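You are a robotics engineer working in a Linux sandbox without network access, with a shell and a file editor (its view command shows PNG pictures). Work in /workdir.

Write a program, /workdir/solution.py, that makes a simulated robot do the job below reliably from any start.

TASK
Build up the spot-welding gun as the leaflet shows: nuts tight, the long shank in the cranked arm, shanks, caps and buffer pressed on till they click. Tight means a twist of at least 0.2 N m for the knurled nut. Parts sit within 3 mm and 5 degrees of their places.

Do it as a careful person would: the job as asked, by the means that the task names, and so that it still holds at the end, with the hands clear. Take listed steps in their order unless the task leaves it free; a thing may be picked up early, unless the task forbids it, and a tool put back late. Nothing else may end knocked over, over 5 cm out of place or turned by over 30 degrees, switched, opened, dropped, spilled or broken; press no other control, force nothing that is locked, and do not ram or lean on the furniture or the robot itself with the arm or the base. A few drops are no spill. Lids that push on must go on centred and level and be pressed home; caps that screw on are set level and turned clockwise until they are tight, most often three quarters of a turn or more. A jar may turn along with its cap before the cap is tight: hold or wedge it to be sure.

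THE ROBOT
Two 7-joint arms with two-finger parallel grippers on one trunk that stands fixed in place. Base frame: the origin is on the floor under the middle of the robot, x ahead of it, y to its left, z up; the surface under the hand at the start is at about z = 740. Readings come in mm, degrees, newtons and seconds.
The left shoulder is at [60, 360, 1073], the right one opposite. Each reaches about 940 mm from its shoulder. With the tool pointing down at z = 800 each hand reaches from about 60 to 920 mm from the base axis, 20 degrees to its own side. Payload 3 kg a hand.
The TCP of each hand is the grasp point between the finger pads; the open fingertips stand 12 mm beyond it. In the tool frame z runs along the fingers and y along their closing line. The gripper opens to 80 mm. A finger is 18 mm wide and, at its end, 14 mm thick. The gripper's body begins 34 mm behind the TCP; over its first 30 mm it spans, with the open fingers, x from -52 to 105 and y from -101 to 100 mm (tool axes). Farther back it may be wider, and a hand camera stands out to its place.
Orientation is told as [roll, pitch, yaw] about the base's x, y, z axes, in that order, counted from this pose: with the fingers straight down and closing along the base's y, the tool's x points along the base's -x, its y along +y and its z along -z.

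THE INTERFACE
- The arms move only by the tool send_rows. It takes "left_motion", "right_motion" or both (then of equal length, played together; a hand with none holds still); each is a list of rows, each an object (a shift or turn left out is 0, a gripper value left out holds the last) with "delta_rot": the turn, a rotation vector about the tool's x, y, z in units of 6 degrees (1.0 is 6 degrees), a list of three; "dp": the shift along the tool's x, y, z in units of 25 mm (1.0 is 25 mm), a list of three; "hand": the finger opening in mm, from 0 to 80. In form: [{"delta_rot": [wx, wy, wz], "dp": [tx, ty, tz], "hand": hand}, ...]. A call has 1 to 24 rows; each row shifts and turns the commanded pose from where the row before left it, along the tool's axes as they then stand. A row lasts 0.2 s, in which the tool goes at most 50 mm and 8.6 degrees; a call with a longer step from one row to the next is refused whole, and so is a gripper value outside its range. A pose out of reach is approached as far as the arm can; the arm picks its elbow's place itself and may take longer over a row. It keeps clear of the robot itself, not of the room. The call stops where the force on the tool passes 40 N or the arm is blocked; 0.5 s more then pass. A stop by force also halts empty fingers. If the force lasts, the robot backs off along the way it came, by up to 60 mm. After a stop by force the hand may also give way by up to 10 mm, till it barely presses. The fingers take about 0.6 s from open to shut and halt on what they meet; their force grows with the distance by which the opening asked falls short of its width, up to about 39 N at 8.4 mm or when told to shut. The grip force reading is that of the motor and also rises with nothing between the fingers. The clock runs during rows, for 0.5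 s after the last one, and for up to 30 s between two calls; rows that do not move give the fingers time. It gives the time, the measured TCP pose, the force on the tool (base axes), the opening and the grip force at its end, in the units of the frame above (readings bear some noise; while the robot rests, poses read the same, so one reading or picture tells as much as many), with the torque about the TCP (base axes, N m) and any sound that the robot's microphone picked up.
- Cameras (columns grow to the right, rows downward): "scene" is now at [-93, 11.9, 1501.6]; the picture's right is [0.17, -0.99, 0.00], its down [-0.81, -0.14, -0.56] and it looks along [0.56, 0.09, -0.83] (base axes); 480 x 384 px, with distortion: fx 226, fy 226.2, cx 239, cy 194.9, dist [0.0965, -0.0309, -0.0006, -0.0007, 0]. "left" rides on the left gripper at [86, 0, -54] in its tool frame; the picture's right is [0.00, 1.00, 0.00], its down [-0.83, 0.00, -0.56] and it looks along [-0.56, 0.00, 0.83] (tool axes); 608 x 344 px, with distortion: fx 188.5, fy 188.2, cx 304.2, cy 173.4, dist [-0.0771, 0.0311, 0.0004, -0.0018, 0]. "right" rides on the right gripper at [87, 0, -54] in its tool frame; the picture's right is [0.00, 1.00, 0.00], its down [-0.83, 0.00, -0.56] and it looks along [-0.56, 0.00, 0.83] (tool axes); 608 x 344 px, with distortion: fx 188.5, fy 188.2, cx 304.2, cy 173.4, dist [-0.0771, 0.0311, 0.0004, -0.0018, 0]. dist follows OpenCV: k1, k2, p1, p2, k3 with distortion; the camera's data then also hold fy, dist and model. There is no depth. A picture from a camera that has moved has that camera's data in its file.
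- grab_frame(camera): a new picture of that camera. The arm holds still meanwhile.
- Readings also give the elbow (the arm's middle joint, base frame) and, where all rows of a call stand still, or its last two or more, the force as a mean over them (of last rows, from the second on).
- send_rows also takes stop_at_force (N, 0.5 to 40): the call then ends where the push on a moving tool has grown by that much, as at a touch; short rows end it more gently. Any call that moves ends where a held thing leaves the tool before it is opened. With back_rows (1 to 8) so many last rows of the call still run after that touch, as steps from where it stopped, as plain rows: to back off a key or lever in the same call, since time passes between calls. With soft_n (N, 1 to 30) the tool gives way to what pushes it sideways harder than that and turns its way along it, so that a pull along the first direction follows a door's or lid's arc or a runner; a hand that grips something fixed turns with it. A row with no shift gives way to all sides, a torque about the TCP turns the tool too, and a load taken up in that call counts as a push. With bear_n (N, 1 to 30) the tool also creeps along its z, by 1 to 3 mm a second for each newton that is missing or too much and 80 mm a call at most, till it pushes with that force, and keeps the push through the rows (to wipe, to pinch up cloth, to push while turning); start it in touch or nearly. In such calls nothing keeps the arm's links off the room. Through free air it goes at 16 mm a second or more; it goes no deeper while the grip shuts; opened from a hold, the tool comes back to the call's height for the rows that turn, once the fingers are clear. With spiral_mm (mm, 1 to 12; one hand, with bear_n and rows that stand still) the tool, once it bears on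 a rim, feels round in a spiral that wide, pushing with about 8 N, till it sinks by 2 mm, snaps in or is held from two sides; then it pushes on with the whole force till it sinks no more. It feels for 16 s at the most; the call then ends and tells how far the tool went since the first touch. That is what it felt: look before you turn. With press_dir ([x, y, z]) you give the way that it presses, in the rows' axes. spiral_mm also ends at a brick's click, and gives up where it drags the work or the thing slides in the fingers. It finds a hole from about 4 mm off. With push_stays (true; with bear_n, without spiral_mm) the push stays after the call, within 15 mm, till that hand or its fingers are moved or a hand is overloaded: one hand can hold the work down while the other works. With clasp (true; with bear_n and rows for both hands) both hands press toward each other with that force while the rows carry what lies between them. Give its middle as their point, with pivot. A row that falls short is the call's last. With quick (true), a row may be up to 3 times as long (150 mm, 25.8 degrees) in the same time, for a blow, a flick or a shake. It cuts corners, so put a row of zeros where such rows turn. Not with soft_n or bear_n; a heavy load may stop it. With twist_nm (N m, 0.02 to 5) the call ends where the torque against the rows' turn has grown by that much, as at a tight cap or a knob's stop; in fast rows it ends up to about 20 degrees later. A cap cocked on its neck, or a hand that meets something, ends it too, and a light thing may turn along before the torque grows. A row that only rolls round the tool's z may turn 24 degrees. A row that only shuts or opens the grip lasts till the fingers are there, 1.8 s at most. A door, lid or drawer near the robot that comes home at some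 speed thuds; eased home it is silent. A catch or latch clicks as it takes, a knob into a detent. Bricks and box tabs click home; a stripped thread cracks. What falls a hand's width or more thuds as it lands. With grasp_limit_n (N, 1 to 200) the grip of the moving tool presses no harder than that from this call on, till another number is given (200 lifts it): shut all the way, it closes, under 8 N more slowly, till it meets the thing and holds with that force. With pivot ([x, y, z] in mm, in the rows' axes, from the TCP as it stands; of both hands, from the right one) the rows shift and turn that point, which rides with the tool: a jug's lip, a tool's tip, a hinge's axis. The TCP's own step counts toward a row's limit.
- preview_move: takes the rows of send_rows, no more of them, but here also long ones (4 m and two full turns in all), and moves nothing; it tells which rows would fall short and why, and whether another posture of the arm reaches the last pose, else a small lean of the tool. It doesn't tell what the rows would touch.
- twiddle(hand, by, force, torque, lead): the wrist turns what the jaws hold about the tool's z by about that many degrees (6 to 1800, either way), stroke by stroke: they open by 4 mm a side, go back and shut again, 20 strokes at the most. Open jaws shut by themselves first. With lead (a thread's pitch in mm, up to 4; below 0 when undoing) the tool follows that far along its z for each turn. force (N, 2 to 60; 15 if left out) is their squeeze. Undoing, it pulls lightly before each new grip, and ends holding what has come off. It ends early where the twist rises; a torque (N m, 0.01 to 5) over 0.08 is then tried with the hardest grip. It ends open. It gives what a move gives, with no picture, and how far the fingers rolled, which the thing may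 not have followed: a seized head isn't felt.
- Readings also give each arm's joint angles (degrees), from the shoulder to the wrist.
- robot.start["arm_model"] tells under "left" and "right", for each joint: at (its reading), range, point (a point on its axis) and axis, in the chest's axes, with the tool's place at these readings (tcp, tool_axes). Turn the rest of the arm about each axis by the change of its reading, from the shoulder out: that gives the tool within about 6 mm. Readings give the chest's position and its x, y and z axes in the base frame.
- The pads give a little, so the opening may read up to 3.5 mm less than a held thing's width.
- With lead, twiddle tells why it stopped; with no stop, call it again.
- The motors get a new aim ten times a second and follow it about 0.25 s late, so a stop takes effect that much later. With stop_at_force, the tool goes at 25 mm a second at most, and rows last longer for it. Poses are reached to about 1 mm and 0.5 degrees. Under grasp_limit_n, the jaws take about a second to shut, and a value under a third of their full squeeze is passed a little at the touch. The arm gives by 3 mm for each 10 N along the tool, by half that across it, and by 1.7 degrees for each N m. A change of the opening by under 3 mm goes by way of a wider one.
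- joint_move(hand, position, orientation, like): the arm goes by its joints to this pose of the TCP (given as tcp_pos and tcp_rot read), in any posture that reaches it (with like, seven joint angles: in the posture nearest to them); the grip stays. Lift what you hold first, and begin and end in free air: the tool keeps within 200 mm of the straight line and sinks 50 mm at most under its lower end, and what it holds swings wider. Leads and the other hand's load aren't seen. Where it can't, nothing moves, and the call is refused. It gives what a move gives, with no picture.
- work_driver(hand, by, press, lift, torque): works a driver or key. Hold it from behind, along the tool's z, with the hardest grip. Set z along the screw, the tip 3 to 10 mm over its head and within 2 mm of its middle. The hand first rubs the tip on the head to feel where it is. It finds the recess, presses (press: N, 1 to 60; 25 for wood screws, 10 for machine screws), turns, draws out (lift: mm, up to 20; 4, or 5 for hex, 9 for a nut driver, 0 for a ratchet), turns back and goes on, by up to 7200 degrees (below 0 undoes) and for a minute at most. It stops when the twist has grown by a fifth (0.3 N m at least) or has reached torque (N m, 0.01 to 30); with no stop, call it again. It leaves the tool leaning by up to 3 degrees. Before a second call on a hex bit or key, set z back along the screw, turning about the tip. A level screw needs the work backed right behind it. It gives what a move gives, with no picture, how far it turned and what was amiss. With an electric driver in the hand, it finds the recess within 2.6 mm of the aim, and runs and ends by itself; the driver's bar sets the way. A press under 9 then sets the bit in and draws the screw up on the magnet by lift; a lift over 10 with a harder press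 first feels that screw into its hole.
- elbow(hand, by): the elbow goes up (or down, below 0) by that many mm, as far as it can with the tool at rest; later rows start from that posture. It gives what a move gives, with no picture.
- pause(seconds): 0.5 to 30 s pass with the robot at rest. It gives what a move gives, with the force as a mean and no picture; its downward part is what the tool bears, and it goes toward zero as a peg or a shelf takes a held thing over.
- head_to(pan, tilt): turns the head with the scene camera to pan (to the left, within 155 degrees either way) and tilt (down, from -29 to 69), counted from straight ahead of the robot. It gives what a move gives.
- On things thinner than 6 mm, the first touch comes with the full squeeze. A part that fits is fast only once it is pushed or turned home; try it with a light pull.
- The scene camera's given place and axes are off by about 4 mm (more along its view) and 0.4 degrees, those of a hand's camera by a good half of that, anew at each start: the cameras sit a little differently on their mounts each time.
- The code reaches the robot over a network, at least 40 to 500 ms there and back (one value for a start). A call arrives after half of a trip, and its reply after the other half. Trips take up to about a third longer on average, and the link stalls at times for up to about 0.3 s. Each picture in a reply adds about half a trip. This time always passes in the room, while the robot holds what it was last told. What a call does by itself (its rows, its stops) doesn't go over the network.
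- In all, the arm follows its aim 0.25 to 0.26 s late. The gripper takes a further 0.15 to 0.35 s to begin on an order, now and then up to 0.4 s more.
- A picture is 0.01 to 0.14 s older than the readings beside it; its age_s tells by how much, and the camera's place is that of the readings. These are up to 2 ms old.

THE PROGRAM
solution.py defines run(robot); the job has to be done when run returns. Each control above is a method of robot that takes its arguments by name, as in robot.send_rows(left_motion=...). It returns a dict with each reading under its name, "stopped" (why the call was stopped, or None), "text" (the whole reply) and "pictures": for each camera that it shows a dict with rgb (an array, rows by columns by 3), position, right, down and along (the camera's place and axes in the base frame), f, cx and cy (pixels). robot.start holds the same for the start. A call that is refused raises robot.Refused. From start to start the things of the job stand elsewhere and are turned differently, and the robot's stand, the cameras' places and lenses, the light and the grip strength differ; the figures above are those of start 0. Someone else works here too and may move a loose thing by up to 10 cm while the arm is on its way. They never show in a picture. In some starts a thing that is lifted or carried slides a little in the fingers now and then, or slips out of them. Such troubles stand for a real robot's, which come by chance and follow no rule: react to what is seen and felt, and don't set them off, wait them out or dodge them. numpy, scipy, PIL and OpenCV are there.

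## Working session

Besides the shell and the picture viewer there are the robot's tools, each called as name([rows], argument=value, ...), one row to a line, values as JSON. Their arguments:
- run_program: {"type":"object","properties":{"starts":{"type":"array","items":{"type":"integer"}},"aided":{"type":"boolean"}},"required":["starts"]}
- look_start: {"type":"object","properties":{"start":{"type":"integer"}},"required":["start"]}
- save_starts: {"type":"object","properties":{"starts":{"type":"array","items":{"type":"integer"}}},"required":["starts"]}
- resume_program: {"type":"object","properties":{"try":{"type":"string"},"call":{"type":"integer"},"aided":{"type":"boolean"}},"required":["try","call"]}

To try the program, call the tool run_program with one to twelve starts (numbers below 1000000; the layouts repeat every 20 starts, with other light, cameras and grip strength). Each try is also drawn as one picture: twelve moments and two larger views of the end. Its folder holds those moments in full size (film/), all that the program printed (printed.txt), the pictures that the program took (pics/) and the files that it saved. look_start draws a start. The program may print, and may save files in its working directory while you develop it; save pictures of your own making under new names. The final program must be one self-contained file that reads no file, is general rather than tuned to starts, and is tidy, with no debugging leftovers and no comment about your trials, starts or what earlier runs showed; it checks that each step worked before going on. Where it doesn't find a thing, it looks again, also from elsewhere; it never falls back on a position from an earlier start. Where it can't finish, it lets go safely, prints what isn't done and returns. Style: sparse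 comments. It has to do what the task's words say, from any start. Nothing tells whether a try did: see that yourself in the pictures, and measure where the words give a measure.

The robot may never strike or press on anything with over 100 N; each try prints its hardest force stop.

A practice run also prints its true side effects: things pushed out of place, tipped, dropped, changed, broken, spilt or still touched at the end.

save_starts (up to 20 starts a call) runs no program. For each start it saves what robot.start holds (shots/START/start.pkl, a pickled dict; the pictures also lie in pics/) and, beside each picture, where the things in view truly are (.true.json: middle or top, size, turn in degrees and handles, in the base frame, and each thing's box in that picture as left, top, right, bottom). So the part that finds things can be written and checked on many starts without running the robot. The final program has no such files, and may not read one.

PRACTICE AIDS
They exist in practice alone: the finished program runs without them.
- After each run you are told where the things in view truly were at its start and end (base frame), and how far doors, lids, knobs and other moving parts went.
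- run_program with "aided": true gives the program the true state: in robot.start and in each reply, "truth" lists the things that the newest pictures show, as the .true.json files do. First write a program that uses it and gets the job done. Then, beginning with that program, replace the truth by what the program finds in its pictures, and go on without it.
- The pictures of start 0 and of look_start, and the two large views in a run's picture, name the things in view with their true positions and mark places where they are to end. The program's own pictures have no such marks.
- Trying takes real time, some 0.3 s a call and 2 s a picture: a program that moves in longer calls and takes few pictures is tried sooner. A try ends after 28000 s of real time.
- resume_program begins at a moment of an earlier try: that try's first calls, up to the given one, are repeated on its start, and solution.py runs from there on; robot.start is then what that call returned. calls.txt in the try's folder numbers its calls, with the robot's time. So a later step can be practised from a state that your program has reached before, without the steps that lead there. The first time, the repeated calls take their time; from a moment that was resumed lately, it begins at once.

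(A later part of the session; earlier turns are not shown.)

```bash
cd /workdir && cat src/f_move.py src/g_find.py src/h_parts.py src/k_steps.py
```

```text
def at_height(T, z):
    return shift(0, 0, z - T[2, 3]) @ T


def route(bench, arm, goal, gap):
    """A way up, and a way round and down to the goal, that keep the hand and its load clear of everything."""
    start, load = arm.aim, arm.load
    around = bench.obstacles(goal[:3, 3], 2000, load and load.part)
    moving = [(s, np.eye(4)) for s in finger_solids(gap) + HAND_BODY]
    moving = Bulk(moving + ([(s, load.held) for s in load.part.shape.solids] if load else []))
    best = -np.inf, None
    for height, inward in sorted(itertools.product((70, 100, 135, 170, 230, 320, 400), (0, 60, 120, -60)),
                                 key=lambda o: o[0] + 1.5 * abs(o[1])):
        A, B = (at_height(T, max(T[2, 3], BENCH_LEVEL + height)) for T in (start, goal))
        swing = eased(arm.arc(A, B, inward), 42)
        room = min(min(around.clearance(moving, T), moving.lowest(T) - BENCH_LEVEL - 15) for T in [A] + swing)
        room -= 100 * max(0, max(map(arm.strain, swing)) - max(0.9, arm.strain(start), arm.strain(goal)))
        if room > best[0]:
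            rise = straight(start, A, 30) if A[2, 3] > start[2, 3] + 1 else []
            sink = straight(B, goal, 30) if B[2, 3] > goal[2, 3] + 1 else []
            best = room, rise, swing + sink
        if room > 18:
            break
    return best[1:]


def vantage(bench, arm, point, distance, swing=0):
    """The cost and pose for a look at a point, from the shoulder's side or swung round from there."""
    wish = heading(point - arm.shoulder) + swing
    options = []
    for turned, pitch, farther in itertools.product(range(-180, 180, 30), (0, 15, 30), (0, 50)):
        T = tool_pose(point, wish + turned, pitch) @ shift(-CAMERA - (distance + farther) * SIGHT)
        options.append((2 * effort(arm, T) + abs(turned) / 60 + pitch / 20 + farther / 40, T))
    around = bench.obstacles(point, 500)
    for cost, T in sorted(options, key=lambda o: o[0]):
        if cost < np.inf and around.clearance(hand_bulk(80), T) > 20:
            eye = apply(T, CAMERA)
            if not GUN.blocks(apply(inv(bench.gun), eye), apply(inv(bench.gun), [point + 12 * Z]))[0] or point[2] > BENCH_LEVEL + 30:
                return cost, T
    return np.inf, None


# ---------------------------------------------------------------- finding things

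HUES = {'red': (0, 13), 'copper': (37, 13), 'brass': (76, 13), 'green': (137, 22)}


def ramp(v, low, high):
    return np.clip((v - low) / (high - low), 0, 1)


def bench_colour(views):
    P = level_grid(300, 850, -450, 700, BENCH_LEVEL, 10).reshape(-1, 3)
    colours = np.vstack([v.sample(v.project(P[v.sees(P)])) for v in views if v.sees(P).any()])
    blueness = np.log(colours[:, 2] + 4) - np.log(colours[:, 0] + 4)
    return np.median(colours[blueness > np.percentile(blueness, 60)], 0)


def paint_maps(view, paints):
    """How well each pixel matches each paint, with the bench's blue as the white balance."""
    r, g, b = np.log((view.img + 4) / (view.balance + 4).astype(np.float32)).transpose(2, 0, 1)
    light, u, v = (r + g + b) / 3, r - g - 0.14, g - b - 0.135
    strength, hue = ramp(np.hypot(u, v), 0.12, 0.26), np.degrees(np.arctan2(v, u))
    blue = ramp(-(u + v) * 0.707, 0.05, 0.13) * (1 - ramp(np.abs(u - v), 0.12, 0.25))
    neutral = (1 - blue) * (1 - strength)
    maps = {'bench': blue, 'steel': neutral, 'grey': neutral, 'black': neutral * ramp(-light, -0.1, 0.15),
            'white': neutral * ramp(light, 0.3, 0.6), 'silver': neutral * ramp(light, -0.1, 0.3)}
    if 'grey' in paints and view.expected is not None:
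        shaded = ramp(cv2.dilate(light, np.ones((31, 31))) - light, 0.2, 0.45)
        maps['grey'] = neutral * np.where(view.expected == PAINTS.index('bench'), 1, shaded)
    for paint in set(paints) & set(HUES):
        maps[paint] = strength * np.exp(-0.5 * (wrap(hue - HUES[paint][0]) / HUES[paint][1]) ** 4)
    return np.dstack([maps[paint] for paint in paints]).astype(np.float32)


def probe_search(views, probes, poses):
    """The pose at which groups of points (paint, weight, points) fall best on their paints."""
    total = np.zeros(len(poses))
    for view in views:
        maps = paint_maps(view, [paint for paint, _, _ in probes])
        placed = inv(view.T) @ poses
        for k, (_, weight, P) in enumerate(probes):
            uv = view.pixels((P @ placed[:, :3, :3].transpose(0, 2, 1) + placed[:, None, :3, 3]).astype(np.float32))
            total += weight * np.where(view.holds(uv), view.sample(uv, maps[..., k].copy()), 0.3).mean(1)
    return poses[total.argmax()]


def pose_grid(centre, reach, step, turns):
    offsets = level_grid(-reach[0], reach[0], -reach[1], reach[1], 0, step).reshape(-1, 3)
    poses = np.repeat([centre @ turn(Z, a) for a in turns], len(offsets), 0)
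    poses[:, :3, 3] += np.tile(offsets, (len(turns), 1))
    return poses


def rim(x0, x1, y0, y1, z=0, spacing=25):
    return outline_mark([(x0, y0, z), (x1, y0, z), (x1, y1, z), (x0, y1, z)], spacing)[0]


def leaflet_points(u, t):
    return np.array([(a, 162 * b, 263 * b) for a in u for b in t])


GUN_PROBES = [('steel', 1, rim(-138, 160, -114, 79, 9)), ('bench', 1, rim(-156, 180, -133, 98)),
              ('copper', 0.4, np.array([(x, -100, 35) for x in range(-30, 75, 12)] + [(x, -54, 55) for x in (32, 55, 75)]))]
TRAY_PROBES = [('white', 1, rim(-88, 88, -87, 87, 8)), ('white', -1, rim(-104, 104, -103, 103, 4)),
               ('copper', 0.3, np.array([(x, y, 16) for x in CRADLES for y in (-65, -57)]))]
LEAFLET_PROBES = [('white', 1, np.vstack([leaflet_points(range(-200, 201, 25), [0.02]),
                                          leaflet_points((-205, 205), np.arange(0.05, 1, 0.1))])),
                  ('white', -1, np.vstack([leaflet_points(range(-200, 201, 25), [-0.04]),
                                           leaflet_points((-224, 224), np.arange(0.05, 1, 0.1))]))]


def coarse_pose(views, probes, guess, reach, turns):
    T = probe_search(views, probes, pose_grid(guess, reach, 12, range(-turns, turns + 1, 6)))
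    return probe_search(views, probes, pose_grid(T, (12, 12), 3, np.arange(-6, 6.1, 1.5)))


def find_fixtures(views):
    gun = coarse_pose(views, GUN_PROBES, at(620, 100, BENCH_LEVEL, -90), (300, 300), 24)
    tray = coarse_pose(views, TRAY_PROBES, gun @ shift(330, 0, 0), (200, 180), 30)
    leaflet = coarse_pose(views, LEAFLET_PROBES, gun @ shift(-40, 160, 0), (90, 200), 24)
    return gun, tray, leaflet


def calibrate(views, gun, tray, reaches=(8, 6, 4, 3, 2)):
    """Fits the camera's seat on the hand together with the poses of gun and tray."""
    def poses(x):
        return twist(x[:6]), gun @ at(*x[6:10]), tray @ at(x[10], x[11], x[8], x[12])

    def scene(x):
        mount, gun, tray = poses(x)
        return [(v, v.given @ mount, shape, T) for v in views for shape, T in ((GUN, gun), (TRAY, tray))]

    mount, gun, tray = poses(align(scene, (2, 2, 3, 0.2, 0.2, 0.2, 9, 9, 0.3, 3, 9, 9, 3), reaches))
    for view in views:
        view.T = view.given @ mount
    return mount, gun, tray


def closer_pose(views, probes, T):
    return probe_search(views, probes, pose_grid(T, (28, 28), 4, range(-6, 7, 2)))


def best_of_neighbours(views, shape, T):
    """Guards against a fit that has caught on edges which run beside the right ones."""
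    poses = [fit(views, shape, T @ shift(x, y, 0), (3, 3, 0, 0, 0, 1), (3, 2, 1.5)) for x in (-5, 0, 5) for y in (-5, 0, 5)]
    return max(poses, key=lambda T: edge_score(views, shape, T)[0])


# The paints in front of which each paint does not show.
HIDDEN_BY = {'copper': ['copper'], 'brass': ['brass'], 'red': ['red'], 'green': ['green'], 'black': ['black', 'grey'],
             'grey': ['grey', 'black', 'silver', 'steel'], 'silver': ['grey', 'silver', 'steel', 'white']}
BORES = {'sleeve': 6, 'washer': 6, 'large bush': 6, 'small bush': 4.2, 'nut': 4.2}
CELL = 4


def paints_of(shape):
    return sorted({s.paint for s in shape.solids} & set(HIDDEN_BY))


def evidence(view, paints):
    """For each paint and pixel: whether it shows, and whether it could be told from the known things there."""
    telling = [~np.isin(view.expected, [PAINTS.index(p) for p in HIDDEN_BY[paint] + [None]]) for paint in paints]
    telling = np.dstack([cv2.erode(t.astype(np.float32), np.ones((5, 5))) for t in telling])
    return paint_maps(view, paints), telling


def bench_outline(views):
    """The bench top, as a solid over all the ground that the pictures show in its colour."""
    P = level_grid(100, 1200, -800, 1000, BENCH_LEVEL, 8)
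    votes = np.zeros(P.shape[:2], np.float32)
    for view in views:
        ok = view.sees(P.reshape(-1, 3)).reshape(votes.shape) & (norm(P - view.eye) < 600)
        votes[ok] += view.sample(view.project(P[ok]), paint_maps(view, ['bench'])[..., 0]) - 0.5
    solid = cv2.morphologyEx((votes > 0.2).astype(np.uint8), cv2.MORPH_OPEN, np.ones((4, 4)))
    _, labels, stats, _ = cv2.connectedComponentsWithStats(solid)
    return Solid(prism(P[np.isin(labels, np.flatnonzero(stats[1:, 4] > 400) + 1)][:, :2], 0, 2000), edges=False)


class Volume:
    """Cells of the space over the bench, each with the pictures' agreement that a paint is there."""

    def __init__(self, views, paints, outline, centre, reach, height):
        low = np.maximum(centre - reach, outline.points.min(0))
        high = np.minimum(centre + reach, outline.points.max(0))
        ground = level_grid(low[0], high[0], low[1], high[1], BENCH_LEVEL + CELL / 2, CELL)
        self.size = (*ground.shape[:2], height // CELL)
        ground = ground.reshape(-1, 3).astype(np.float32)
        self.P = (ground[:, None] + CELL * np.outer(range(self.size[2]), Z).astype(np.float32)).reshape(-1, 3)
        over_bench = np.concatenate([outline.distance(rows) < 0 for rows in np.array_split(ground, 20)])
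        doubt, weight = np.zeros((2, len(paints), len(self.P)), np.float32)
        for view in views:
            shows, telling = (maps.transpose(2, 0, 1).copy() for maps in evidence(view, paints))
            for columns in np.array_split(np.flatnonzero(over_bench & (norm(ground - view.eye) < 420)), 12):
                index = (columns[:, None] * self.size[2] + np.arange(self.size[2])).ravel()
                uv, distance = view.project(self.P[index]), norm(self.P[index] - view.eye)
                ok = view.holds(uv) & (distance < np.minimum(view.sample(uv, view.depth) + 2, 400))
                index, uv, nearness = index[ok], uv[ok], (200 / distance[ok]) ** 2
                for k in range(len(paints)):
                    w = view.sample(uv, telling[k]) * nearness
                    doubt[k, index] += w * (1 - view.sample(uv, shows[k]))
                    weight[k, index] += w
        self.cells = {paint: np.exp(-3 * d / (w + 1e-3)) * w / (w + 0.1) for paint, d, w in zip(paints, doubt, weight)}

    def remove(self, part):
        ground = self.P[::self.size[2]] * (1, 1, 0)
        near = np.flatnonzero(norm((ground - part.centre)[:, :2]) < part.shape.radius + 8)
        distance = np.min([part.shape.distance(apply(inv(part.pose), ground[near] + z * Z)) for z in (part.floor + 4, part.centre[2])], 0)
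        for cells in self.cells.values():
            cells.reshape(len(ground), -1)[near[distance < 7]] = 0

    def matches(self, name, rotation):
        """The scores and places at which the part, so turned, fills cells of its paints and has none around it."""
        groups = template(name, rotation)
        paint, inside, _ = groups[0]
        anchor = inside[norm(inside - inside.mean(0)).argmin()]
        strides = np.array([self.size[1] * self.size[2], self.size[2], 1])
        index = np.flatnonzero(self.cells[paint] > 0.4)
        level = index % self.size[2] - anchor[2]
        ok = (level >= 0) & (level + max(g[1][:, 2].max() for g in groups) < self.size[2])
        index, score = index[ok], -0.01 * level[ok]
        for paint, inside, around in groups:
            for probes, weight in ((inside, 1), (around, -1)):
                offsets = (probes - anchor) @ strides
                score += weight / len(groups) / len(probes) * sum(self.cells[paint].take(index + k, mode='clip') for k in offsets)
        return score, self.P[index] - CELL * (anchor + Z / 2)


def standing(name, rotation):
    """The part's pose, so turned, with its middle over the origin and its lowest point at zero."""
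    shape, T = SHAPES[name], turn(Z, rotation[1]) @ turn(X, rotation[0])
    return shift(*-apply(T, shape.centre)[:2], -apply(T, shape.points)[:, 2].min()) @ T


@functools.cache
def template(name, rotation):
    shape, T = SHAPES[name], standing(name, rotation)
    corners = apply(T, shape.points) / CELL
    low, high = np.floor(corners.min(0) - (2, 2, 0)).astype(int), np.ceil(corners.max(0) + (3, 3, 0)).astype(int)
    cells = np.indices(high - low).reshape(3, -1).T + low
    P = apply(inv(T), (cells + Z / 2) * CELL)
    distances = np.array([s.distance(P) for s in shape.solids])
    groups = []
    for paint in paints_of(shape):
        own = distances[[s.paint == paint for s in shape.solids]].min(0)
        inside = cells[(own < 0.5) & (norm(P[:, :2]) >= BORES.get(name, 0))]
        around = cells[(own < 8) & (distances.min(0) > 3.5) & (cells[:, 2] >= inside[:, 2].min()) & (cells[:, 2] <= inside[:, 2].max())]
        groups.append((paint, *(np.random.default_rng(0).permutation(c)[:70] for c in (inside, around))))
    return groups


def rotations(name):
    if name not in ROUND:
        return [(0, yaw) for yaw in range(0, 180 if name in TWO_WAY else 360, 5)]
    return [(tilt, yaw) for tilt in RESTS.get(name, (0,)) for yaw in (range(0, 360, 20) if tilt % 180 else (0,))]


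def candidates(volume, name, count):
    """The likeliest poses of a part: for each of a few places, the best of each way to lie there."""
    found = []
    for rotation in rotations(name):
        score, places = volume.matches(name, rotation)
        for _ in range(count):
            if len(score) and score.max() > 0.15:
                k = score.argmax()
                found.append((score[k], rotation, places[k]))
                score[norm((places - places[k])[:, :2]) < 18] = 0
    found.sort(key=lambda f: -f[0])
    for _ in range(count):
        here = [f for f in found if norm((f[2] - found[0][2])[:2]) < 18]
        found = found and [f for f in found if norm((f[2] - found[0][2])[:2]) >= 18]
        taken = []
        for score, (tilt, yaw), place in here:
            alike = [y for t, y in taken if t == tilt]
            if score > here[0][0] - 0.3 and len(alike) < 2 and all(abs(wrap(y - yaw)) > 70 for y in alike):
                taken.append((tilt, yaw))
                yield shift(place) @ standing(name, (tilt, yaw))


def rested(shape, T, things):
    """The pose brought onto each surface under the part that is near enough to bear it."""
    floor, under = apply(T, shape.points)[:, 2].min(), apply(T, shape.centre)
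    levels = set()
    for other, pose in things:
        for solid in other.solids:
            top = apply(pose, solid.points)[:, 2].max()
            if abs(top - floor) < 10 and solid.distance(apply(inv(pose), [(*under[:2], top - 0.5)]))[0] < 0:
                levels.add(round(top, 1))
    levels = levels or [BENCH_LEVEL if floor < BENCH_LEVEL + 10 else floor]
    return [shift(0, 0, level - floor) @ T for level in levels]


def nearest_views(views, point, count):
    seeing = [v for v in views if v.sees((point + 10 * unit(v.eye - point))[None], border=8)[0]]
    return sorted(seeing, key=lambda v: norm(v.eye - point))[:count]


def paint_score(views, shape, T):
    """The share of the part's outline with its paint on the inside, less that with the paint outside too."""
    paints, total, count = paints_of(shape), 6.0, 12.0
    for view in views:
        uv = [view.project(apply(T, s.points)) for s in shape.solids]
        low = np.clip(np.vstack(uv).min(0).astype(int) - 8, 0, view.size)
        high = np.clip(np.vstack(uv).max(0).astype(int) + 9, 0, view.size)
        if (high - low).min() < 8:
            continue
        window = view.window(low, high)
        shows, telling = evidence(window, paints)
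        in_sight = window.depth > norm(apply(T, shape.centre) - view.eye) - shape.radius / 3
        masks = np.zeros((len(uv), *in_sight.shape), np.uint8)
        for mask, points in zip(masks, uv):
            cv2.fillConvexPoly(mask, cv2.convexHull(((points - low) * 8).astype(np.int32)), 1, shift=3)
        whole = cv2.dilate(masks.max(0), np.ones((3, 3)))
        for k, paint in enumerate(paints):
            own = masks[[s.paint == paint for s in shape.solids]].max(0)
            inside = cv2.erode(own, np.ones((3, 3))) * telling[..., k] * in_sight
            outside = cv2.dilate(own, np.ones((11, 11))) * (1 - whole) * telling[..., k] * in_sight
            total += (inside * shows[..., k]).sum()
            count += inside.sum() + (outside * shows[..., k]).sum()
    return total / count


def match(views, shape, T):
    return np.sqrt(edge_score(views, shape, T)[0]) * paint_score(views, shape, T)


def refined(views, name, T, doubt):
    """The pose that fits the pictures best near T, and how well it fits."""
    shape = SHAPES[name]
    upright = name in ROUND and abs(T[2, 2]) > 0.95
    spread = (doubt, doubt, 0.3, 0, 0, 0 if upright else doubt * 90 / shape.radius)
    T = fit(views, shape, T, spread, (5, 3, 2, 1.5) if doubt > 2 else (2.5, 1.5, 1.5))
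    return T, match(views, shape, T)


def height_seen(views, shape, seat, top):
    """How well the pictures show the part on the axis of its seat, at most so far up, and its pose there."""
    options = []
    for height in np.arange(0, top + 4, 4):
        pose = fit(views, shape, seat @ shift(0, 0, height), (0.3, 0.3, 2, 0, 0, 0), (3, 2, 1.5), about=seat)
        options.append((match(views, shape, pose) + 0.05 * (height == 0), pose))
    return max(options, key=lambda o: o[0])


def sightings(volume, views, bench, name, count):
    found, things, step = [], bench.things(), bench.step
    if step and step.name == name:
        near = nearest_views(views, apply(bench.seat(step), SHAPES[name].centre), 4)
        quality, pose = height_seen(near, SHAPES[name], bench.seat(step), step.gates[0])
        found.append((quality + 0.05, Part(name, pose)))
    for T in [T for guess in candidates(volume, name, count) for T in rested(SHAPES[name], guess, things)]:
        near = nearest_views(views, apply(T, SHAPES[name].centre), 4)
        if near and not bench.buries(apply(T, SHAPES[name].centre)):
            part = Part(name, T)
            part.pose, quality = refined(near, name, T, 3)
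            found.append((quality + 0.05 * (T[2, 2] > 0.99), part))
    return found


def identify(bench, views, names, centre, reach, height=48, sure=0):
    """Looks for the named parts among what the bench's known things do not explain; the surest go first."""
    for view in views:
        view.expect(bench.things())
    paints = sorted({paint for name in names for paint in paints_of(SHAPES[name])})
    volume = Volume(views, paints, bench.outline, centre, reach, height)
    names, parts = list(names), []
    for needed, large in ((0.5, True), (0.7, False), (0.6, False), (0.52, False), (0.42, True), (0.45, False)):
        found = [f for name in set(names) if (name not in ROUND) == large and needed >= sure
                 for f in sightings(volume, views, bench, name, 1 if large else names.count(name) + 2)]
        for quality, part in sorted(found, key=lambda f: -f[0]):
            if quality > needed and part.name in names and not any(part.overlaps(other) for other in parts):
                part.pose = refined(nearest_views(views, part.centre, 7), part.name, part.pose, 3)[0]
                parts.append(part)
                names.remove(part.name)
                volume.remove(part)
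    return parts


# ---------------------------------------------------------------- the leaflet's steps

# The part, what it sits on, its pose there, the heights over that seat at which it has to find a hole or a stud,
# and how it is made fast.
Step = collections.namedtuple('Step', 'name host seat gates fixing', defaults=[None])
SOCKETS = {'straight arm': shift(-168.2, -3.3, 10) @ turn(X, -90), 'cranked arm': shift(-174.2, 39.3, 10) @ turn(X, 90)}
STEPS = [
    Step('straight arm', 'gun', at(-6, -100, 35), (46, 31)),
    Step('clamp plate', 'gun', at(-6, -100, 55), (26, 11)),
    Step('nut', 'gun', at(-6, -100, 65), (16,), 'screw'),
    Step('buffer', 'gun', at(*PEG, 34.5), (13,), 'click'),
    Step('washer', 'gun', at(0, 0, 30), (56, 41)),
    Step('sleeve', 'gun', at(64, 0, 30), (56, 41)),
    Step('cranked arm', 'gun', at(0, 0, 35), (51, 36)),
    Step('large bush', 'gun', at(0, 0, 35), (51, 36, 20)),
    Step('small bush', 'cranked arm', at(*LINK, 10), (10,)),
    Step('pin', 'cranked arm', at(*LINK, -4), (28, 13.3)),
    Step('side plate', 'gun', at(32, 0, 60), (26, 11)),
    Step('nut', 'gun', at(0, 0, 70), (16,), 'screw'),
    Step('nut', 'gun', at(64, 0, 70), (16,), 'screw'),
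    Step('shunt', 'cranked arm', at(38, -54, 20), (20,)),
    Step('nut', 'gun', at(38, -54, 59.2), (16,), 'screw'),
    Step('nut', 'cranked arm', at(*CRANK_STUD, 24.2), (16,), 'screw'),
    Step('short shank', 'straight arm', SOCKETS['straight arm'], (15.3,), 'click'),
    Step('long shank', 'cranked arm', SOCKETS['cranked arm'], (15.3,), 'click'),
    Step('cap', 'straight arm', SOCKETS['straight arm'] @ shift(0, 0, 29.6), (7.5,), 'click'),
    Step('cap', 'cranked arm', SOCKETS['cranked arm'] @ shift(0, 0, 42.9), (7.5,), 'click'),
]
KIT = [step.name for step in STEPS]
MOUNTING = {step.name: step for step in STEPS}
ELECTRODE = {'short shank', 'long shank', 'cap'}


def choose(bench, arms, parts, target):
    """What to do next to bring one of the parts to the target: ('fit' or 'relay', grip), ('drag', part, ...) or None."""
    best = np.inf, None
    options = {part: grips(bench, arms, part) for part in parts}
    for part in sorted(parts, key=lambda p: -p.pose[2, 2] * 500 + norm(p.centre - target[:3, 3])):
        cost, grip = plan_direct(bench, part, options[part], target, best[0] - 0.5)
        best = least(best, (cost, ('fit', grip)))
    for part in parts:
        if best[0] > 5:
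            options[part] = with_eased(bench, part, options[part])
            cost, grip = plan_direct(bench, part, options[part], target, best[0])
            best = least(best, (cost, ('fit', grip)))
        if best[0] > 9:
            cost, grip = plan_relay(bench, arms, part, options[part], target)
            best = least(best, (cost + 4, ('relay', grip)))
        if best[0] > 9 and (part.lying or part.name not in ROUND) and grip_cost(bench, arms, part) > 6:
            cost, *drag = plan_drag(bench, arms, part, target)
            best = least(best, (cost + 6 + 9 * part.lying, ('drag', part, *drag)))
    return best
```

```bash
cd /workdir && cat src/m_job.py src/n_hands.py
```

```text
# ---------------------------------------------------------------- getting about and keeping track

# Points of the gun frame to look at: x, y, z, the camera's distance and its swing round the point.
CALIBRATION_LOOKS = {
    'left': [(-20, -40, 35, 250, 0), (-20, -60, 35, 165, 60), (20, -20, 35, 190, -65), (-60, 0, 35, 175, 170)],
    'right': [(120, -40, 35, 250, 0), (60, -70, 35, 170, -55), (180, 0, 35, 200, 70), (300, 0, 35, 170, -170)],
}
SURVEY_LOOKS = {
    'left': [(-230, 90, 0, 230, 0), (-450, 80, 0, 240, 0), (-470, -150, 0, 240, 0), (-250, -150, 0, 230, 0), (-40, -210, 0, 230, 0)],
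    'right': [(240, 150, 0, 220, 0), (450, 130, 0, 230, 0), (480, -80, 0, 230, 0), (330, -60, 0, 190, 0), (430, -270, 0, 230, 0),
              (260, -230, 0, 220, 0), (100, -190, 0, 220, 0)],
}


class Unfinished(Exception):
    pass


class Station:
    """The two arms, and what they have seen of the bench."""

    def __init__(self, robot):
        self.robot, self.sounds = robot, []
        self.arms = [Arm(robot, name, self.sounds) for name in ('left', 'right')]
        self.bench = None

    @property
    def clicks(self):
        return self.sounds.count('snap') - self.sounds.count('pop')

    def park(self, arm):
        goal = tool_pose((310, 540 * arm.side, 1040), -10 * arm.side)
        if not arm.parked:
            arm.parked = self.go(arm, goal) if self.bench else arm.send(eased(arm.arc(arm.aim, goal), 42))

    def travel(self, arm, goal, gap=None):
        """Takes the arm to the goal, with the other out of the way. Without a gap the fingers stay as they are."""
        self.park(self.arms[arm is self.arms[0]])
        arm.parked = False
        return self.go(arm, goal, gap)

    def go(self, arm, goal, gap=None):
        for failed in (False, True):
            rise, onward = route(self.bench, arm, goal, max(arm.gap, gap or 0))
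            if not arm.send(rise):
                break
            if arm.elbow_sag > 65 and not arm.lost_load:
                arm.raise_elbow()
            if failed or abs(arm.joints[2]) > 80 or abs(arm.joints[4]) > 100:
                self.unwind(arm)
                onward = sum(route(self.bench, arm, goal, max(arm.gap, gap or 0)), [])
            if not arm.lost_load and arm.send(onward, gap):
                return apart(arm.aim, goal) < 3 or arm.line(goal)
            if arm.lost_load:
                return False
        arm.mishaps.append(goal)
        return False

    def unwind(self, arm):
        """Takes the arm high up and, by its joints, into its usual posture."""
        arm.line(at_height(arm.aim, 1120))
        if arm.pose[2, 3] > 1060 and not arm.lost_load:
            with contextlib.suppress(self.robot.Refused):
                arm.call('joint_move', position=[340, 540 * arm.side, 1120], orientation=[0, 0, -10 * arm.side],
                         like=[-33 * arm.side, -35, 0, 145, 0, 70, -43 * arm.side])
            arm.raise_elbow()

    def look_at(self, arm, point, distance, swing=0):
        pose = vantage(self.bench, arm, point, distance, swing)[1]
        return [arm.look()] if pose is not None and self.travel(arm, pose, 80) else []

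    def tour(self, arm, looks, extra_swing=0):
        return [view for *point, distance, swing in looks
                for view in self.look_at(arm, apply(self.bench.gun, point), distance, swing + extra_swing)]

    def look_round(self, point, distance, swings):
        def cost(arm):
            return vantage(self.bench, arm, point, distance)[0] + arm.parked / 2 + norm(point - arm.shoulder) / 300

        for arm in sorted(self.arms, key=cost):
            views = [view for swing in swings for view in self.look_at(arm, point, distance, swing)]
            if views:
                break
        return views

    def survey(self):
        for arm in self.arms:
            self.park(arm)
        scene = View(self.robot.grab_frame(camera='scene')['pictures']['scene'])
        scene.balance = bench_colour([scene])
        self.bench = Bench(*find_fixtures([scene]))
        bench, views = self.bench, []
        for arm in self.arms[::-1]:
            own = self.tour(arm, CALIBRATION_LOOKS[arm.name] + SURVEY_LOOKS[arm.name])
            arm.balance = bench_colour(own)
            for view in own:
                view.balance = arm.balance
            if not views:
                bench.gun, bench.tray = closer_pose(own, GUN_PROBES, bench.gun), closer_pose(own, TRAY_PROBES, bench.tray)
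            _, gun, tray = calibrate(own, bench.gun, bench.tray)
            arm.mount, gun, tray = calibrate(own, best_of_neighbours(own[:4], GUN, gun), tray, (4, 3, 2, 1.5, 1.5))
            if views:
                arm.rebase(bench.gun[:3, 3] - gun[:3, 3], own)
            else:
                bench.gun, bench.tray = gun, tray
            views += own
        bench.leaflet = fit(views, LEAFLET, closer_pose(views, LEAFLET_PROBES, bench.leaflet), (9, 9, 0, 0, 0, 3), (8, 5, 3, 2),
                            [(GUN, bench.gun)])
        bench.outline = bench_outline(views)
        bench.parts = identify(bench, views, KIT, bench.gun[:3, 3], 800)

    def missing(self):
        return list((collections.Counter(KIT) - collections.Counter(p.name for p in self.bench.parts)).elements())

    def review(self, views, centre, reach, sure):
        """Forgets the loose parts that are no longer where they were, and looks for all that are missing."""
        bench = self.bench
        loose, bench.parts = bench.loose(), [p for p in bench.parts if p.step]
        for view in views:
            view.expect(bench.things())
        for part in loose:
            near = [v for v in nearest_views(views, part.centre, 3) if norm(v.eye - part.centre) < 280]
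            if len(near) < 2 or refined(near, part.name, part.pose, 3)[1] > 0.3:
                bench.parts.append(part)
        if self.missing():
            for part in identify(bench, views, self.missing(), centre, reach, 112, sure):
                part.just_found = part.strayed = True
                bench.parts.append(part)

    def search(self, name, point):
        """Looks for a missing part round the point, then ever wider."""
        count = self.missing().count(name)
        views = self.look_round(point, 170, (0, 75, -75))
        self.review(views, point, 130, 0.5)
        if self.missing().count(name) == count:
            for angle in range(0, 360, 72):
                views += self.look_round(point + 110 * across(angle), 190, (angle / 2 - 72,))
            self.review(views, point, 240, 0.5)
        for swing in (0, 70):
            if self.missing().count(name) == count:
                for arm in self.arms:
                    views += self.tour(arm, SURVEY_LOOKS[arm.name] + CALIBRATION_LOOKS[arm.name][1:], swing)
                self.review(views, self.bench.gun[:3, 3], 800, 0)

    def find_again(self, part):
        self.bench.parts.remove(part)
        self.search(part.name, np.r_[part.centre[:2], min(part.centre[2], BENCH_LEVEL + 35)])

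    def glance(self, arm, without=None):
        return arm.look().expect(self.bench.things(without))

    def register(self, view, name, end_on=False):
        """Measures how the fitted arm of that name lies now. Seen along its socket, only a shift across it can be told."""
        if name != 'gun':
            host = self.bench.fitted(name)
            view.expect(self.bench.things(host))
            spread, swings = ((0.5, 0, 0, 0, 0, 0), (0,)) if end_on else ((0.5, 0.5, 0, 0, 0, 2), (0, -2.5, 2.5))
            poses = [fit([view], host.shape, host.pose @ turn(Z, a), spread, (7, 5, 3, 2, 1.5), about=host.pose) for a in swings]
            self.bench.move_host(host, max(poses, key=lambda T: edge_score([view], host.shape, T)[0]))


# ---------------------------------------------------------------- taking, sliding and setting down

HOVER = 45
# How freely a held part rolls, tips and swivels in the fingers.
WOBBLES = {'shunt': (5, 4, 5), 'cranked arm': (1.5, 3, 6)}


def gone_by(part, pose):
    return norm(apply(pose, part.shape.points) - apply(part.pose, part.shape.points)).max()


def approach(station, arm, part, tool, gap):
    """Goes over a loose part and looks at it. Gives the tool's pose as corrected by the look, or None."""
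    if not station.travel(arm, shift(0, 0, HOVER) @ tool, gap):
        arm.mishaps.append(tool)
        return None
    pose, quality = refined([station.glance(arm, part)], part.name, part.pose, 3)
    trusted, part.just_found = part.just_found, False
    if quality > 0.4 and gone_by(part, pose) < 6:
        pose = between(part.pose, pose, 0.35 if gone_by(part, pose) < 2.2 else 1)
        tool, part.pose = pose @ inv(part.pose) @ tool, pose
    elif not trusted:
        return station.find_again(part)
    return tool


def come_down(arm, tool, height=18):
    """Lowers the hand to the pose, true to the readings over the last stretch, and tells whether nothing was in the way."""
    over = shift(0, 0, height) @ tool
    if arm.feel(over[:3, 3] - arm.aim[:3, 3], 6, 5) > 3:
        return False
    arm.settle(over, 0.7)
    return arm.feel(tool[:3, 3] - arm.pose[:3, 3], 5) < 3


def take(station, grip):
    arm, part = grip.arm, grip.part
    tool = approach(station, arm, part, grip.tool, grip.opening)
    if tool is None:
        return False
    if come_down(arm, tool):
        arm.grip(0)
        if -4.5 < arm.gap - grip.width < 3.5:
            view = station.glance(arm, part)
            off = inv(view.tool) @ tool
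            pose = view.tool @ shift(off[0, 3], 0, off[2, 3]) @ turn(Y, rotvec(off)[1]) @ grip.held
            spread = (0.3, 1, 1.5, 0, 0, 0) if part.name in ROUND else (1.5, 1.5, 0.3, 0, 0, 3)
            seen = fit([view], part.shape, pose, spread, (4, 2.5, 1.5, 1.5), about=pose @ shift(part.shape.centre))
            grip.quality = match([view], part.shape, seen)
            part.pose = seen if grip.quality > 0.25 else pose
            grip.held, arm.load = inv(view.tool) @ part.pose, grip
            if arm.feel(10 * Z, 16, 5) < 3:
                return True
            arm.load = None
        arm.grip(grip.opening)
    arm.mishaps.append(tool)
    arm.nudge(HOVER * Z)
    station.find_again(part)
    return False


def let_go(arm, room=7):
    grip, arm.load = arm.load, None
    grip.part.pose = arm.pose @ grip.held
    arm.grip(grip.width + room)
    arm.nudge(35 * Z)


def still_held(station, arm):
    """If the part has slipped out of the fingers, looks for it below."""
    if not arm.lost_load:
        return True
    part, arm.load = arm.load.part, None
    part.pose = arm.pose @ shift(-part.shape.centre)
    station.find_again(part)
    return False


def check_hold(station, view, grip):
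    """Measures how the part sits in the fingers now, and tells whether that is sure."""
    part, small = grip.part, grip.part.name in ROUND
    view.expect(station.bench.things(part))
    part.pose = view.tool @ grip.held
    pinch = at(*apply(view.tool, (0, 0, 7)), heading(view.tool[:3, 1]) - 90)
    roll, tip, swivel = (0, 2, 0) if small else WOBBLES.get(part.name, (1.5, 4, 1.5))
    in_sight = len(seen_edges(view, part.shape, part.pose))

    def tried(slide, angle):
        return shift(0, 0, -slide) @ pinch @ turn(Z if swivel > tip else Y, angle) @ inv(pinch) @ part.pose

    def fitted(slide, angle):
        pose = fit([view], part.shape, tried(slide, angle), (0.5, 0.5, 2.5, roll, tip, swivel), (5, 3, 2, 1.5), about=pinch)
        score, count = edge_score([view], part.shape, pose)
        score = score * min(count / (in_sight + 1), 1) - gone_by(part, pose) / 70 if small else match([view], part.shape, pose)
        return score - slide / 300 - min(abs(angle), 20) / 400, pose

    quality, pose = fitted(0, 0)
    if quality < 0.8 * grip.quality:
        guesses = itertools.product((0, 3, 6, 10), range(-24, 25, 8) if small else range(-56, 57, 4))
        guesses = sorted(guesses, key=lambda g: -paint_score([view], part.shape, tried(*g)))
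        quality, pose = max([(quality, pose)] + [fitted(*g) for g in guesses[:8] + [(3, 0), (6, 0)]], key=lambda o: o[0])
    if quality < 0.45 * grip.quality:
        return small
    if not small or gone_by(part, pose) > 1.5:
        part.pose, grip.held = pose, inv(view.tool) @ pose
    return True


def set_down(station, arm, target):
    """Puts the held part on a free spot, the right way up if it can, and looks how it came to lie."""
    grip, bench = arm.load, station.bench
    part = grip.part
    cost, pose, rest = best_set_down(bench, station.arms, grip, grip.held, target,
                                     lambda: min(onward_cost(bench, station.arms, part, target), 40))
    if pose is None:
        pose = rest = anywhere(bench, station.arms, grip)
    arrived = station.travel(arm, shift(0, 0, 22) @ pose @ inv(grip.held))
    if still_held(station, arm):
        arm.feel(-25 * Z if arrived else (BENCH_LEVEL - arm.pose[2, 3]) * Z, 3, 2)
        let_go(arm, 12)
        station.find_again(part)


def drag(station, part, arm, tool, move):
    tool = approach(station, arm, part, tool, 2)
    if tool is not None:
        if come_down(arm, shift(0, 0, 8) @ tool, 10) and abs(arm.feel(-14 * Z, 4) - 6) < 4.5:
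            arm.nudge(move[:3, 3], step=8, bear_n=6, press_dir=(-arm.aim[2, :3]).tolist())
            part.pose = move @ part.pose
        else:
            arm.mishaps.append(tool)
        arm.nudge(HOVER * Z)
        station.find_again(part)
```

```bash
cd /workdir && cat src/p_fit.py
```

```text
# ---------------------------------------------------------------- fitting the parts

PITCH = 1.25
THREAD = 7.6
RUN_IN = 9
PINCH_FORCES = (3, 6, 9, 12, 15, 18)


def bring(station, arm, step):
    """Carries the held part to just before its seat. Gives its pose when seated and how far over that to let go."""
    grip, bench = arm.load, station.bench
    for _ in range(3):
        target = bench.seat(step)
        _, pose, drop = best_way_in(grip, grip.held, target, bench.obstacles(target[:3, 3], 330, grip.part))
        if pose is None:
            break
        spin, entry = inv(target) @ pose, shift(0, 0, step.gates[0] + RUN_IN)
        planned = pose @ entry @ inv(grip.held)
        aside = 14 * planned[:3, 0] * (1, 1, 0) * (step.fixing == 'screw')
        if not station.travel(arm, shift(aside + 15 * Z) @ planned):
            break
        view = arm.look()
        grip.part.pose = view.tool @ grip.held
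        station.register(view, step.host, step.name in ELECTRODE)
        if not check_hold(station, view, grip):
            arm.mishaps.append(pose @ inv(grip.held))
            break
        pose = bench.seat(step) @ spin
        before = pose @ entry @ inv(grip.held)
        if norm(rotvec(inv(planned) @ before)) < 4:
            arm.line(shift(aside + 12 * Z) @ before)
            if arm.feel(-12 * Z) > 2 or aside.any() and arm.feel(-aside, pace=5) > 2:
                break
            arm.settle(before, 0.7, grip.held[:3, 3], pose[:3, 2])
            return pose, drop
    return None, 0


def next_spot(centre, misses):
    """The likeliest place of a hole that was expected at the centre."""
    spots = centre + level_grid(-3.5, 3.5, -3.5, 3.5, 0, 0.5)[..., :2].reshape(-1, 2)
    odds = np.exp(-0.5 * (norm(spots - centre) / 1.6) ** 2)
    for miss in misses:
        odds *= 1 - 0.9 * np.exp(-(norm(spots - miss) / 1.1) ** 4)
    return spots[odds.argmax()]


def push_on(arm, step, pose, drop, firmness):
    """Slides the held part onto its seat in short steps. It gives way sideways, and tries other spots where it sticks."""
    axes, held, heard = pose[:3, :3], arm.load.held, len(arm.sounds)
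    home = THREAD if step.fixing == 'screw' else drop
    # A long part tips in the fingers when it is forced.
    gentle = firmness * np.clip(170 / SHAPES[step.name].radius, 1.7, 5)
    # The cranked arm swings away from a push on its socket.
    leeway = 9 if step.name in ELECTRODE else 6
    gates, misses, pressed, landed = [home, *step.gates], [], 0, 0
    centre = spot = np.zeros(2)
    arm.tare()
    for _ in range(160):
        place, force = (inv(pose) @ arm.pose @ held)[:3, 3], (arm.force - arm.rest) @ axes
        height, push, clicked = place[2], force[2], 'snap' in arm.sounds[heard:]
        ahead = min([max(height - gate - 3, 0) for gate in gates if height > gate - 3] + [6])
        pressed = pressed + push / (10 if ahead else gentle) if push > (10 if ahead else gentle) else 0
        if arm.lost_load or clicked or height < (home + 0.7 if drop else home - leeway) or len(misses) > 11:
            break
        if misses and height < gates[-1] - 4:
            centre, misses = spot, []
        if height < step.gates[-1] - 3:
            if step.name in ELECTRODE:
                landed = landed + push / 3 if push > 2.4 + 0.3 * norm(force[:2]) else 0
            if landed > 1.7 or push > (3.5 if height < home + 2.5 and step.fixing != 'click' else 11):
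                break
        elif pressed > 2:
            misses.append(place[:2])
            gates.append(height)
            spot = next_spot(centre, misses)
            arm.inch(axes @ (0, 0, 2.5 + push / 3.3), axes @ (*np.clip(spot - place[:2], -1.8, 1.8), 0))
            continue
        if norm(force[:2]) > 1.6:
            spot = place[:2] + 0.18 * force[:2]
        pace = 0 if landed else 0.9 if push > gentle or step.name in ELECTRODE and height < 4 else max(ahead, 1.3)
        arm.inch(axes @ (*np.clip(0.55 * (spot - place[:2]), -1.5, 1.5), -pace))
    if arm.lost_load or not (clicked or home - leeway < height < min(home + leeway - 1.5, step.gates[-1] - 3)):
        return False
    arm.ease(2 if step.fixing == 'click' else 4)
    return True


def lies_true(station, arm, pose):
    """Looks, before a long part is let go, whether it has tipped, and centres the cranked arm on its post."""
    grip = arm.load
    part = grip.part
    if part.name not in HEAVY or not check_hold(station, arm.look(), grip):
        return True
    off = inv(pose) @ part.pose
    if off[2, 3] > 4 or angle_between(off[:3, 2], Z) > 5:
        return False
    if part.name == 'cranked arm' and (norm(off[:2, 3]) > 1 or abs(heading(off[:3, 0])) > 1.5):
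        arm.nudge(2.5 * Z)
        arm.settle(pose @ inv(at(*off[:2, 3], 0, heading(off[:3, 0]))) @ inv(pose) @ arm.pose, 0.6, grip.held[:3, 3])
        arm.tare()
        arm.press(-5 * Z, 3)
    return True


def best_hand(station, tools, width, slack, without=None):
    """The arm, pose and opening that suit best of the given (cost, pose) pairs."""
    around = station.bench.obstacles(tools[0][1][:3, 3], 300, without)
    options = []
    for cost, tool in tools:
        room, opening = room_cost(around, BENCH_LEVEL, tool, width, slack)
        options += [(cost + room + effort(arm, tool) + arm.awkwardness(tool) + arm.parked, arm, tool, opening) for arm in station.arms]
    return (cheapest(options) + [(np.inf, None, None, None)])[0][1:]


def press_down(station, part, force):
    """Presses on the top of an upright part with a shut fingertip."""
    top = apply(part.pose, (0, 0, part.shape.points[:, 2].max()))
    tools = [(0, tool_pose(top + 8 * Z, yaw) @ shift(0, -7, -12)) for yaw in range(0, 360, 30)]
    arm, tool, _ = best_hand(station, tools, 0, (0,))
    if arm and station.travel(arm, shift(0, 0, 30) @ tool, 0):
        if come_down(arm, tool):
            arm.tare()
            arm.press(-16 * Z, force)
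        arm.nudge(30 * Z)


def pinch(station, part, step):
    """Squeezes a shank or cap home against the back of its socket, so that the gun's arm bears no load, and leaves that
    arm in its middle place. Tells whether the part was there."""
    bench, host = station.bench, station.bench.fitted(step.host)
    back = (inv(step.seat) @ SOCKETS[step.host])[2, 3] - 8.7
    width = part.shape.points[:, 2].max() - back - 0.7
    opening = min(width + 13, 80)

    def tools():
        seat = bench.seat(step)
        middle = apply(seat, (0, 0, back + width / 2 + 0.5))
        return [((pitch / 28) ** 2, tool_pose(middle, heading(seat[:3, 2]) + side, pitch) @ shift(0, 0, -6))
                for side in (90, -90) for pitch in PITCHES[:7]]

    arm, tool, _ = best_hand(station, tools(), opening, (0,), part)
    if arm is None or not station.travel(arm, shift(0, 0, 35) @ tool, opening):
        return False
    station.register(arm.look(), step.host)
    tool = min((T for _, T in tools()), key=lambda T: apart(T, tool))
    there = come_down(arm, tool, 20)
    if there:
        arm.tare()
        heard = len(arm.sounds)
        for force in PINCH_FORCES:
            arm.squeeze(force)
            there = arm.gap > width - 4
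            if not there or station.clicks > 0 or 'snap' in arm.sounds[heard:]:
                break
        if there and step.host == 'cranked arm':
            middle = bench.seat(MOUNTING[step.host])
            arm.press(((middle - host.pose) @ step.seat)[:3, 3] @ tool[:3, 1] * tool[:3, 1], 3)
            bench.move_host(host, middle)
        arm.squeeze(FULL_GRIP, opening)
    arm.nudge(35 * Z)
    return there


def reseat(station, shank):
    """Draws a shank a little way out, unless it is fast, and pushes it in again till it clicks."""
    axis, point = shank.pose[:3, 2], apply(shank.pose, (0, 0, HOLDS[shank.name][0][0][2] + 1))
    tools = [((pitch / 28) ** 2, tool_pose(point, heading(axis) + half, pitch) @ shift(0, 0, -8)) for half in (0, 180) for pitch in PITCHES[:7]]
    arm, tool, opening = best_hand(station, tools, 16, (12,), shank)
    if arm and station.travel(arm, shift(0, 0, 30) @ tool, opening):
        if come_down(arm, tool):
            clicks = station.clicks
            arm.tare()
            arm.squeeze(4)
            arm.ease(1.5)
            arm.squeeze(FULL_GRIP)
            fast = station.clicks > clicks or arm.press(4.5 * axis, 3.5)
            if not fast or station.clicks < clicks:
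                arm.press(-14 * axis, 7)
            arm.ease()
            arm.grip(opening)
        arm.nudge(30 * Z)


def click_home(station, part, step):
    """Presses till this step has brought one more click than pops; a cap may knock its shank loose."""
    if step.name not in ELECTRODE:
        for _ in range(3):
            if station.clicks < 1:
                press_down(station, part, 14)
        return station.clicks > 0
    shanks = sorted((p for p in station.bench.parts if 'shank' in p.name and (p.step or p is part)),
                    key=lambda p: norm(p.centre - part.centre))
    for attempt in range(5):
        if attempt:
            reseat(station, shanks[-1 if attempt == 3 and 'pop' in station.sounds else 0])
        if (station.clicks < 1 or step.host == 'cranked arm') and not pinch(station, part, step):
            return False
        if station.clicks > 0:
            return True
    return False


def swing_crank(station):
    """Brings the link hole over the cylinder's eye, by shutting the fingers on the arm's end where that belongs."""
    bench = station.bench
    crank, eye = bench.fitted('cranked arm'), apply(bench.gun, (*LINK, 0))
    for attempt in range(4):
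        for view in station.look_round(apply(crank.pose, (-70, 35, 20)), 170, (40 * attempt,)):
            station.register(view, crank.name)
        pivot = crank.pose[:3, 3]
        angle = wrap(heading(eye - pivot) - heading(apply(crank.pose, (*LINK, 0)) - pivot))
        if abs(angle) < 0.9:
            return
        goal = turned_about(crank.pose, pivot, Z, np.clip(angle, -6, 6))
        tools = [(0, tool_pose(apply(goal, (-174.2, 36, 18)), heading(goal[:3, 0]) + yaw)) for yaw in (0, 180)]
        arm, tool, opening = best_hand(station, tools, 24, (12 + 6.2 * min(abs(angle), 6),))
        if arm and station.travel(arm, shift(0, 0, 30) @ tool, opening):
            if come_down(arm, tool):
                arm.send([arm.aim] * 4, 21)
                arm.grip(34)
                bench.move_host(crank, goal)
            arm.nudge(30 * Z)


def inspect(station, views, part, step, seat):
    """Checks that the part is on its seat; if not, it counts as loose again."""
    quality, pose = height_seen(views, part.shape, seat, step.gates[0])
    if gone_by(part, pose) > 2.5 or quality < 0.35:
        more = station.look_round(apply(seat, part.shape.centre), 130, (60, -60))
        views += [view.expect(station.bench.things(part)) for view in more]
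        quality, pose = height_seen(views, part.shape, seat, step.gates[0])
    if quality < 0.25:
        station.find_again(part)
    elif gone_by(part, pose) < 2.8:
        return True
    part.pose = pose
    return False


def widest_sweep(arm, around, top):
    """The tool's place for turning a nut with this top, and the yaws between which the open fingers have room."""
    yaws = arm.polar(shift(top))[1] - 45 * arm.side + np.arange(-140, 141, 5)
    best = None, [0]
    for bite in (9, 6.5, 4.5, 3.5):
        place = top + (12 - bite) * Z
        free = [around.clearance(hand_bulk(34), tool_pose(place, yaw)) > 1.3 and arm.strain(tool_pose(place, yaw)) < 1 for yaw in yaws]
        sweep = max(([yaws[i] for i in group] for ok, group in itertools.groupby(range(len(yaws)), free.__getitem__) if ok),
                    key=len, default=[])
        if len(sweep) > 1.5 * len(best[1]):
            best = place, sweep
    return best[0], best[1][-1], best[1][0]


def roll_to(arm, yaw, pace=23, **options):
    start, angle = arm.aim, arm.polar(arm.aim)[2] - yaw
    count = int(abs(angle) / pace) + 1
    return arm.send([start @ turn(Z, angle * (i + 1) / count) for i in range(count)], **options)


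def tighten(station, nut, step):
    """Runs the nut down its stud stroke by stroke, and pulls it up with the full grip. Gives the arm that did it."""
    bench = station.bench

    def top(turned):
        return apply(bench.seat(step), (0, 0, 14.6 + max(THREAD - turned / 360 * PITCH, 0)))

    around = bench.obstacles(top(0), 300, nut)
    arm = min(station.arms, key=lambda a: effort(a, tool_pose(top(2000), a.polar(shift(top(0)))[1])) + a.parked / 2)
    turned, twist_wanted = 360 / PITCH * np.clip(THREAD - (nut.pose - bench.seat(step))[2, 3], 0, THREAD), 0.28
    there = stiff = tight = False
    for _ in range(40):
        place, start, end = widest_sweep(arm, around, top(turned + 280))
        if place is None:
            break
        if not there or not end - 3 < arm.polar(arm.aim)[2] < start + 3:
            if not station.travel(arm, tool_pose(place + 22 * Z, start), 34):
                break
            if step.host != 'gun':
                station.register(arm.look(), step.host)
            place[:2], there = top(0)[:2], True
            arm.feel(place + Z - arm.aim[:3, 3])
            arm.settle(tool_pose(place + Z, start), 0.6)
        else:
            roll_to(arm, start)
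            arm.line(tool_pose(place + Z, start))
        arm.send([arm.aim, shift(-Z) @ arm.aim], 0 if stiff else 19)
        if abs(arm.gap - 24.3) > 2.7:
            break
        if stiff:
            tight, stiff = not roll_to(arm, max(end, start - 46), 2, twist_nm=twist_wanted), False
            twist_wanted = max(twist_wanted - 0.035, 0.21)
        else:
            stiff = not roll_to(arm, end, twist_nm=0.15)
            twist_wanted = twist_wanted if stiff else 0.28
        turned += start - arm.polar(arm.pose)[2]
        arm.send([arm.aim], 34)
        if tight:
            break
    arm.grip(34)
    arm.nudge(35 * Z)
    return arm if tight else None


def make_fast(station, arm, part, step):
    """Tightens or presses a part that is on its seat, and checks it."""
    if step.fixing == 'click':
        part.pose = station.bench.seat(step)
        fast = click_home(station, part, step)
    elif step.fixing == 'screw':
        fast = arm = tighten(station, part, step)
    if step.fixing and not fast:
        station.find_again(part)
        return False
    part.pose = station.bench.seat(step)
    if step.fixing == 'click' or inspect(station, [station.glance(arm, part)] if arm else [], part, step, part.pose):
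        part.step = step
    return part.step is step


def fit_part(station, arm, step):
    grip = arm.load
    for firmness in (1, 2):
        pose, drop = bring(station, arm, step)
        if pose is None:
            break
        if not push_on(arm, step, pose, drop, firmness) or not lies_true(station, arm, pose):
            arm.mishaps.append(pose @ inv(grip.held))
            if arm.lost_load:
                break
            way_out = max(step.gates[0] + RUN_IN - (inv(pose) @ arm.pose @ grip.held)[2, 3], 1)
            if arm.feel(way_out * pose[:3, 2], 14) < RUN_IN:
                continue
        let_go(arm)
        return make_fast(station, arm, grip.part, step)
    if still_held(station, arm):
        set_down(station, arm, station.bench.seat(step))
    return False


def on_seat(part, step, seat):
    """Whether a loose part has come to lie on its seat, or so near that it only has to be made fast."""
    *aside, height = apply(inv(seat), part.centre) - part.shape.centre
    slack = {None: 2.8, 'screw': THREAD + 3, 'click': step.gates[0] - 2}[step.fixing]
    facing = (inv(seat) @ part.pose).diagonal()
    return np.hypot(*aside) < 3 and -3 < height < slack and facing[2] > 0.99 and (part.name in ROUND or abs(facing[0]) > 0.997)


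def clear_ground(station, step):
    """Moves away the loose parts that would come to lie under the part of this step."""
    bench = station.bench
    coming, target = [(SHAPES[step.name], bench.seat(step))], bench.gun @ shift(0, 0, 100)
    for _ in range(5):
        under = [part for part in bench.loose() if part.name != step.name and bench.headroom(part, coming) < 4]
        _, grip = least((np.inf, None), *(plan_relay(bench, station.arms, p, grips(bench, station.arms, p), target) for p in under))
        if grip is None:
            break
        if take(station, grip):
            set_down(station, grip.arm, target)


def build(station, step):
    bench = station.bench
    bench.step = step
    station.sounds.clear()
    if step.name in HEAVY:
        clear_ground(station, step)
    for attempt in range(12):
        if step.name in ('small bush', 'pin', 'long shank'):
            swing_crank(station)
        if not bench.loose(step.name):
            station.search(step.name, bench.tray[:3, 3])
        target, parts = bench.seat(step), bench.loose(step.name)
        if not parts:
            raise Unfinished(f'the {step.name} is nowhere to be seen')
        there = [part for part in parts if on_seat(part, step, target)]
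        if there and attempt % 4 < 3:
            if make_fast(station, None, there[0], step):
                return
            continue
        cost, action = choose(bench, station.arms, [part for part in parts if part.strayed], target)
        if cost == np.inf:
            cost, action = choose(bench, station.arms, [part for part in parts if not part.strayed], target)
        if cost == np.inf:
            raise Unfinished(f'the hands cannot get at the {step.name}')
        if action[0] == 'drag':
            drag(station, *action[1:])
        elif take(station, action[1]):
            if action[0] == 'relay':
                set_down(station, action[1].arm, target)
            elif fit_part(station, action[1].arm, step):
                return
    raise Unfinished(f'the {step.name} would not go on')


def run(robot):
    station, to_do = Station(robot), list(STEPS)
    try:
        station.survey()
        while to_do:
            build(station, to_do[0])
            to_do.pop(0)
    except (Unfinished, robot.Refused) as trouble:
        print(f'Stopped: {trouble}. Not fitted: {", ".join(step.name for step in to_do)}.')
    for arm in station.arms:
        if arm.load:
            arm.feel((BENCH_LEVEL - arm.pose[2, 3]) * Z, 3)
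            let_go(arm)
        station.park(arm)
```

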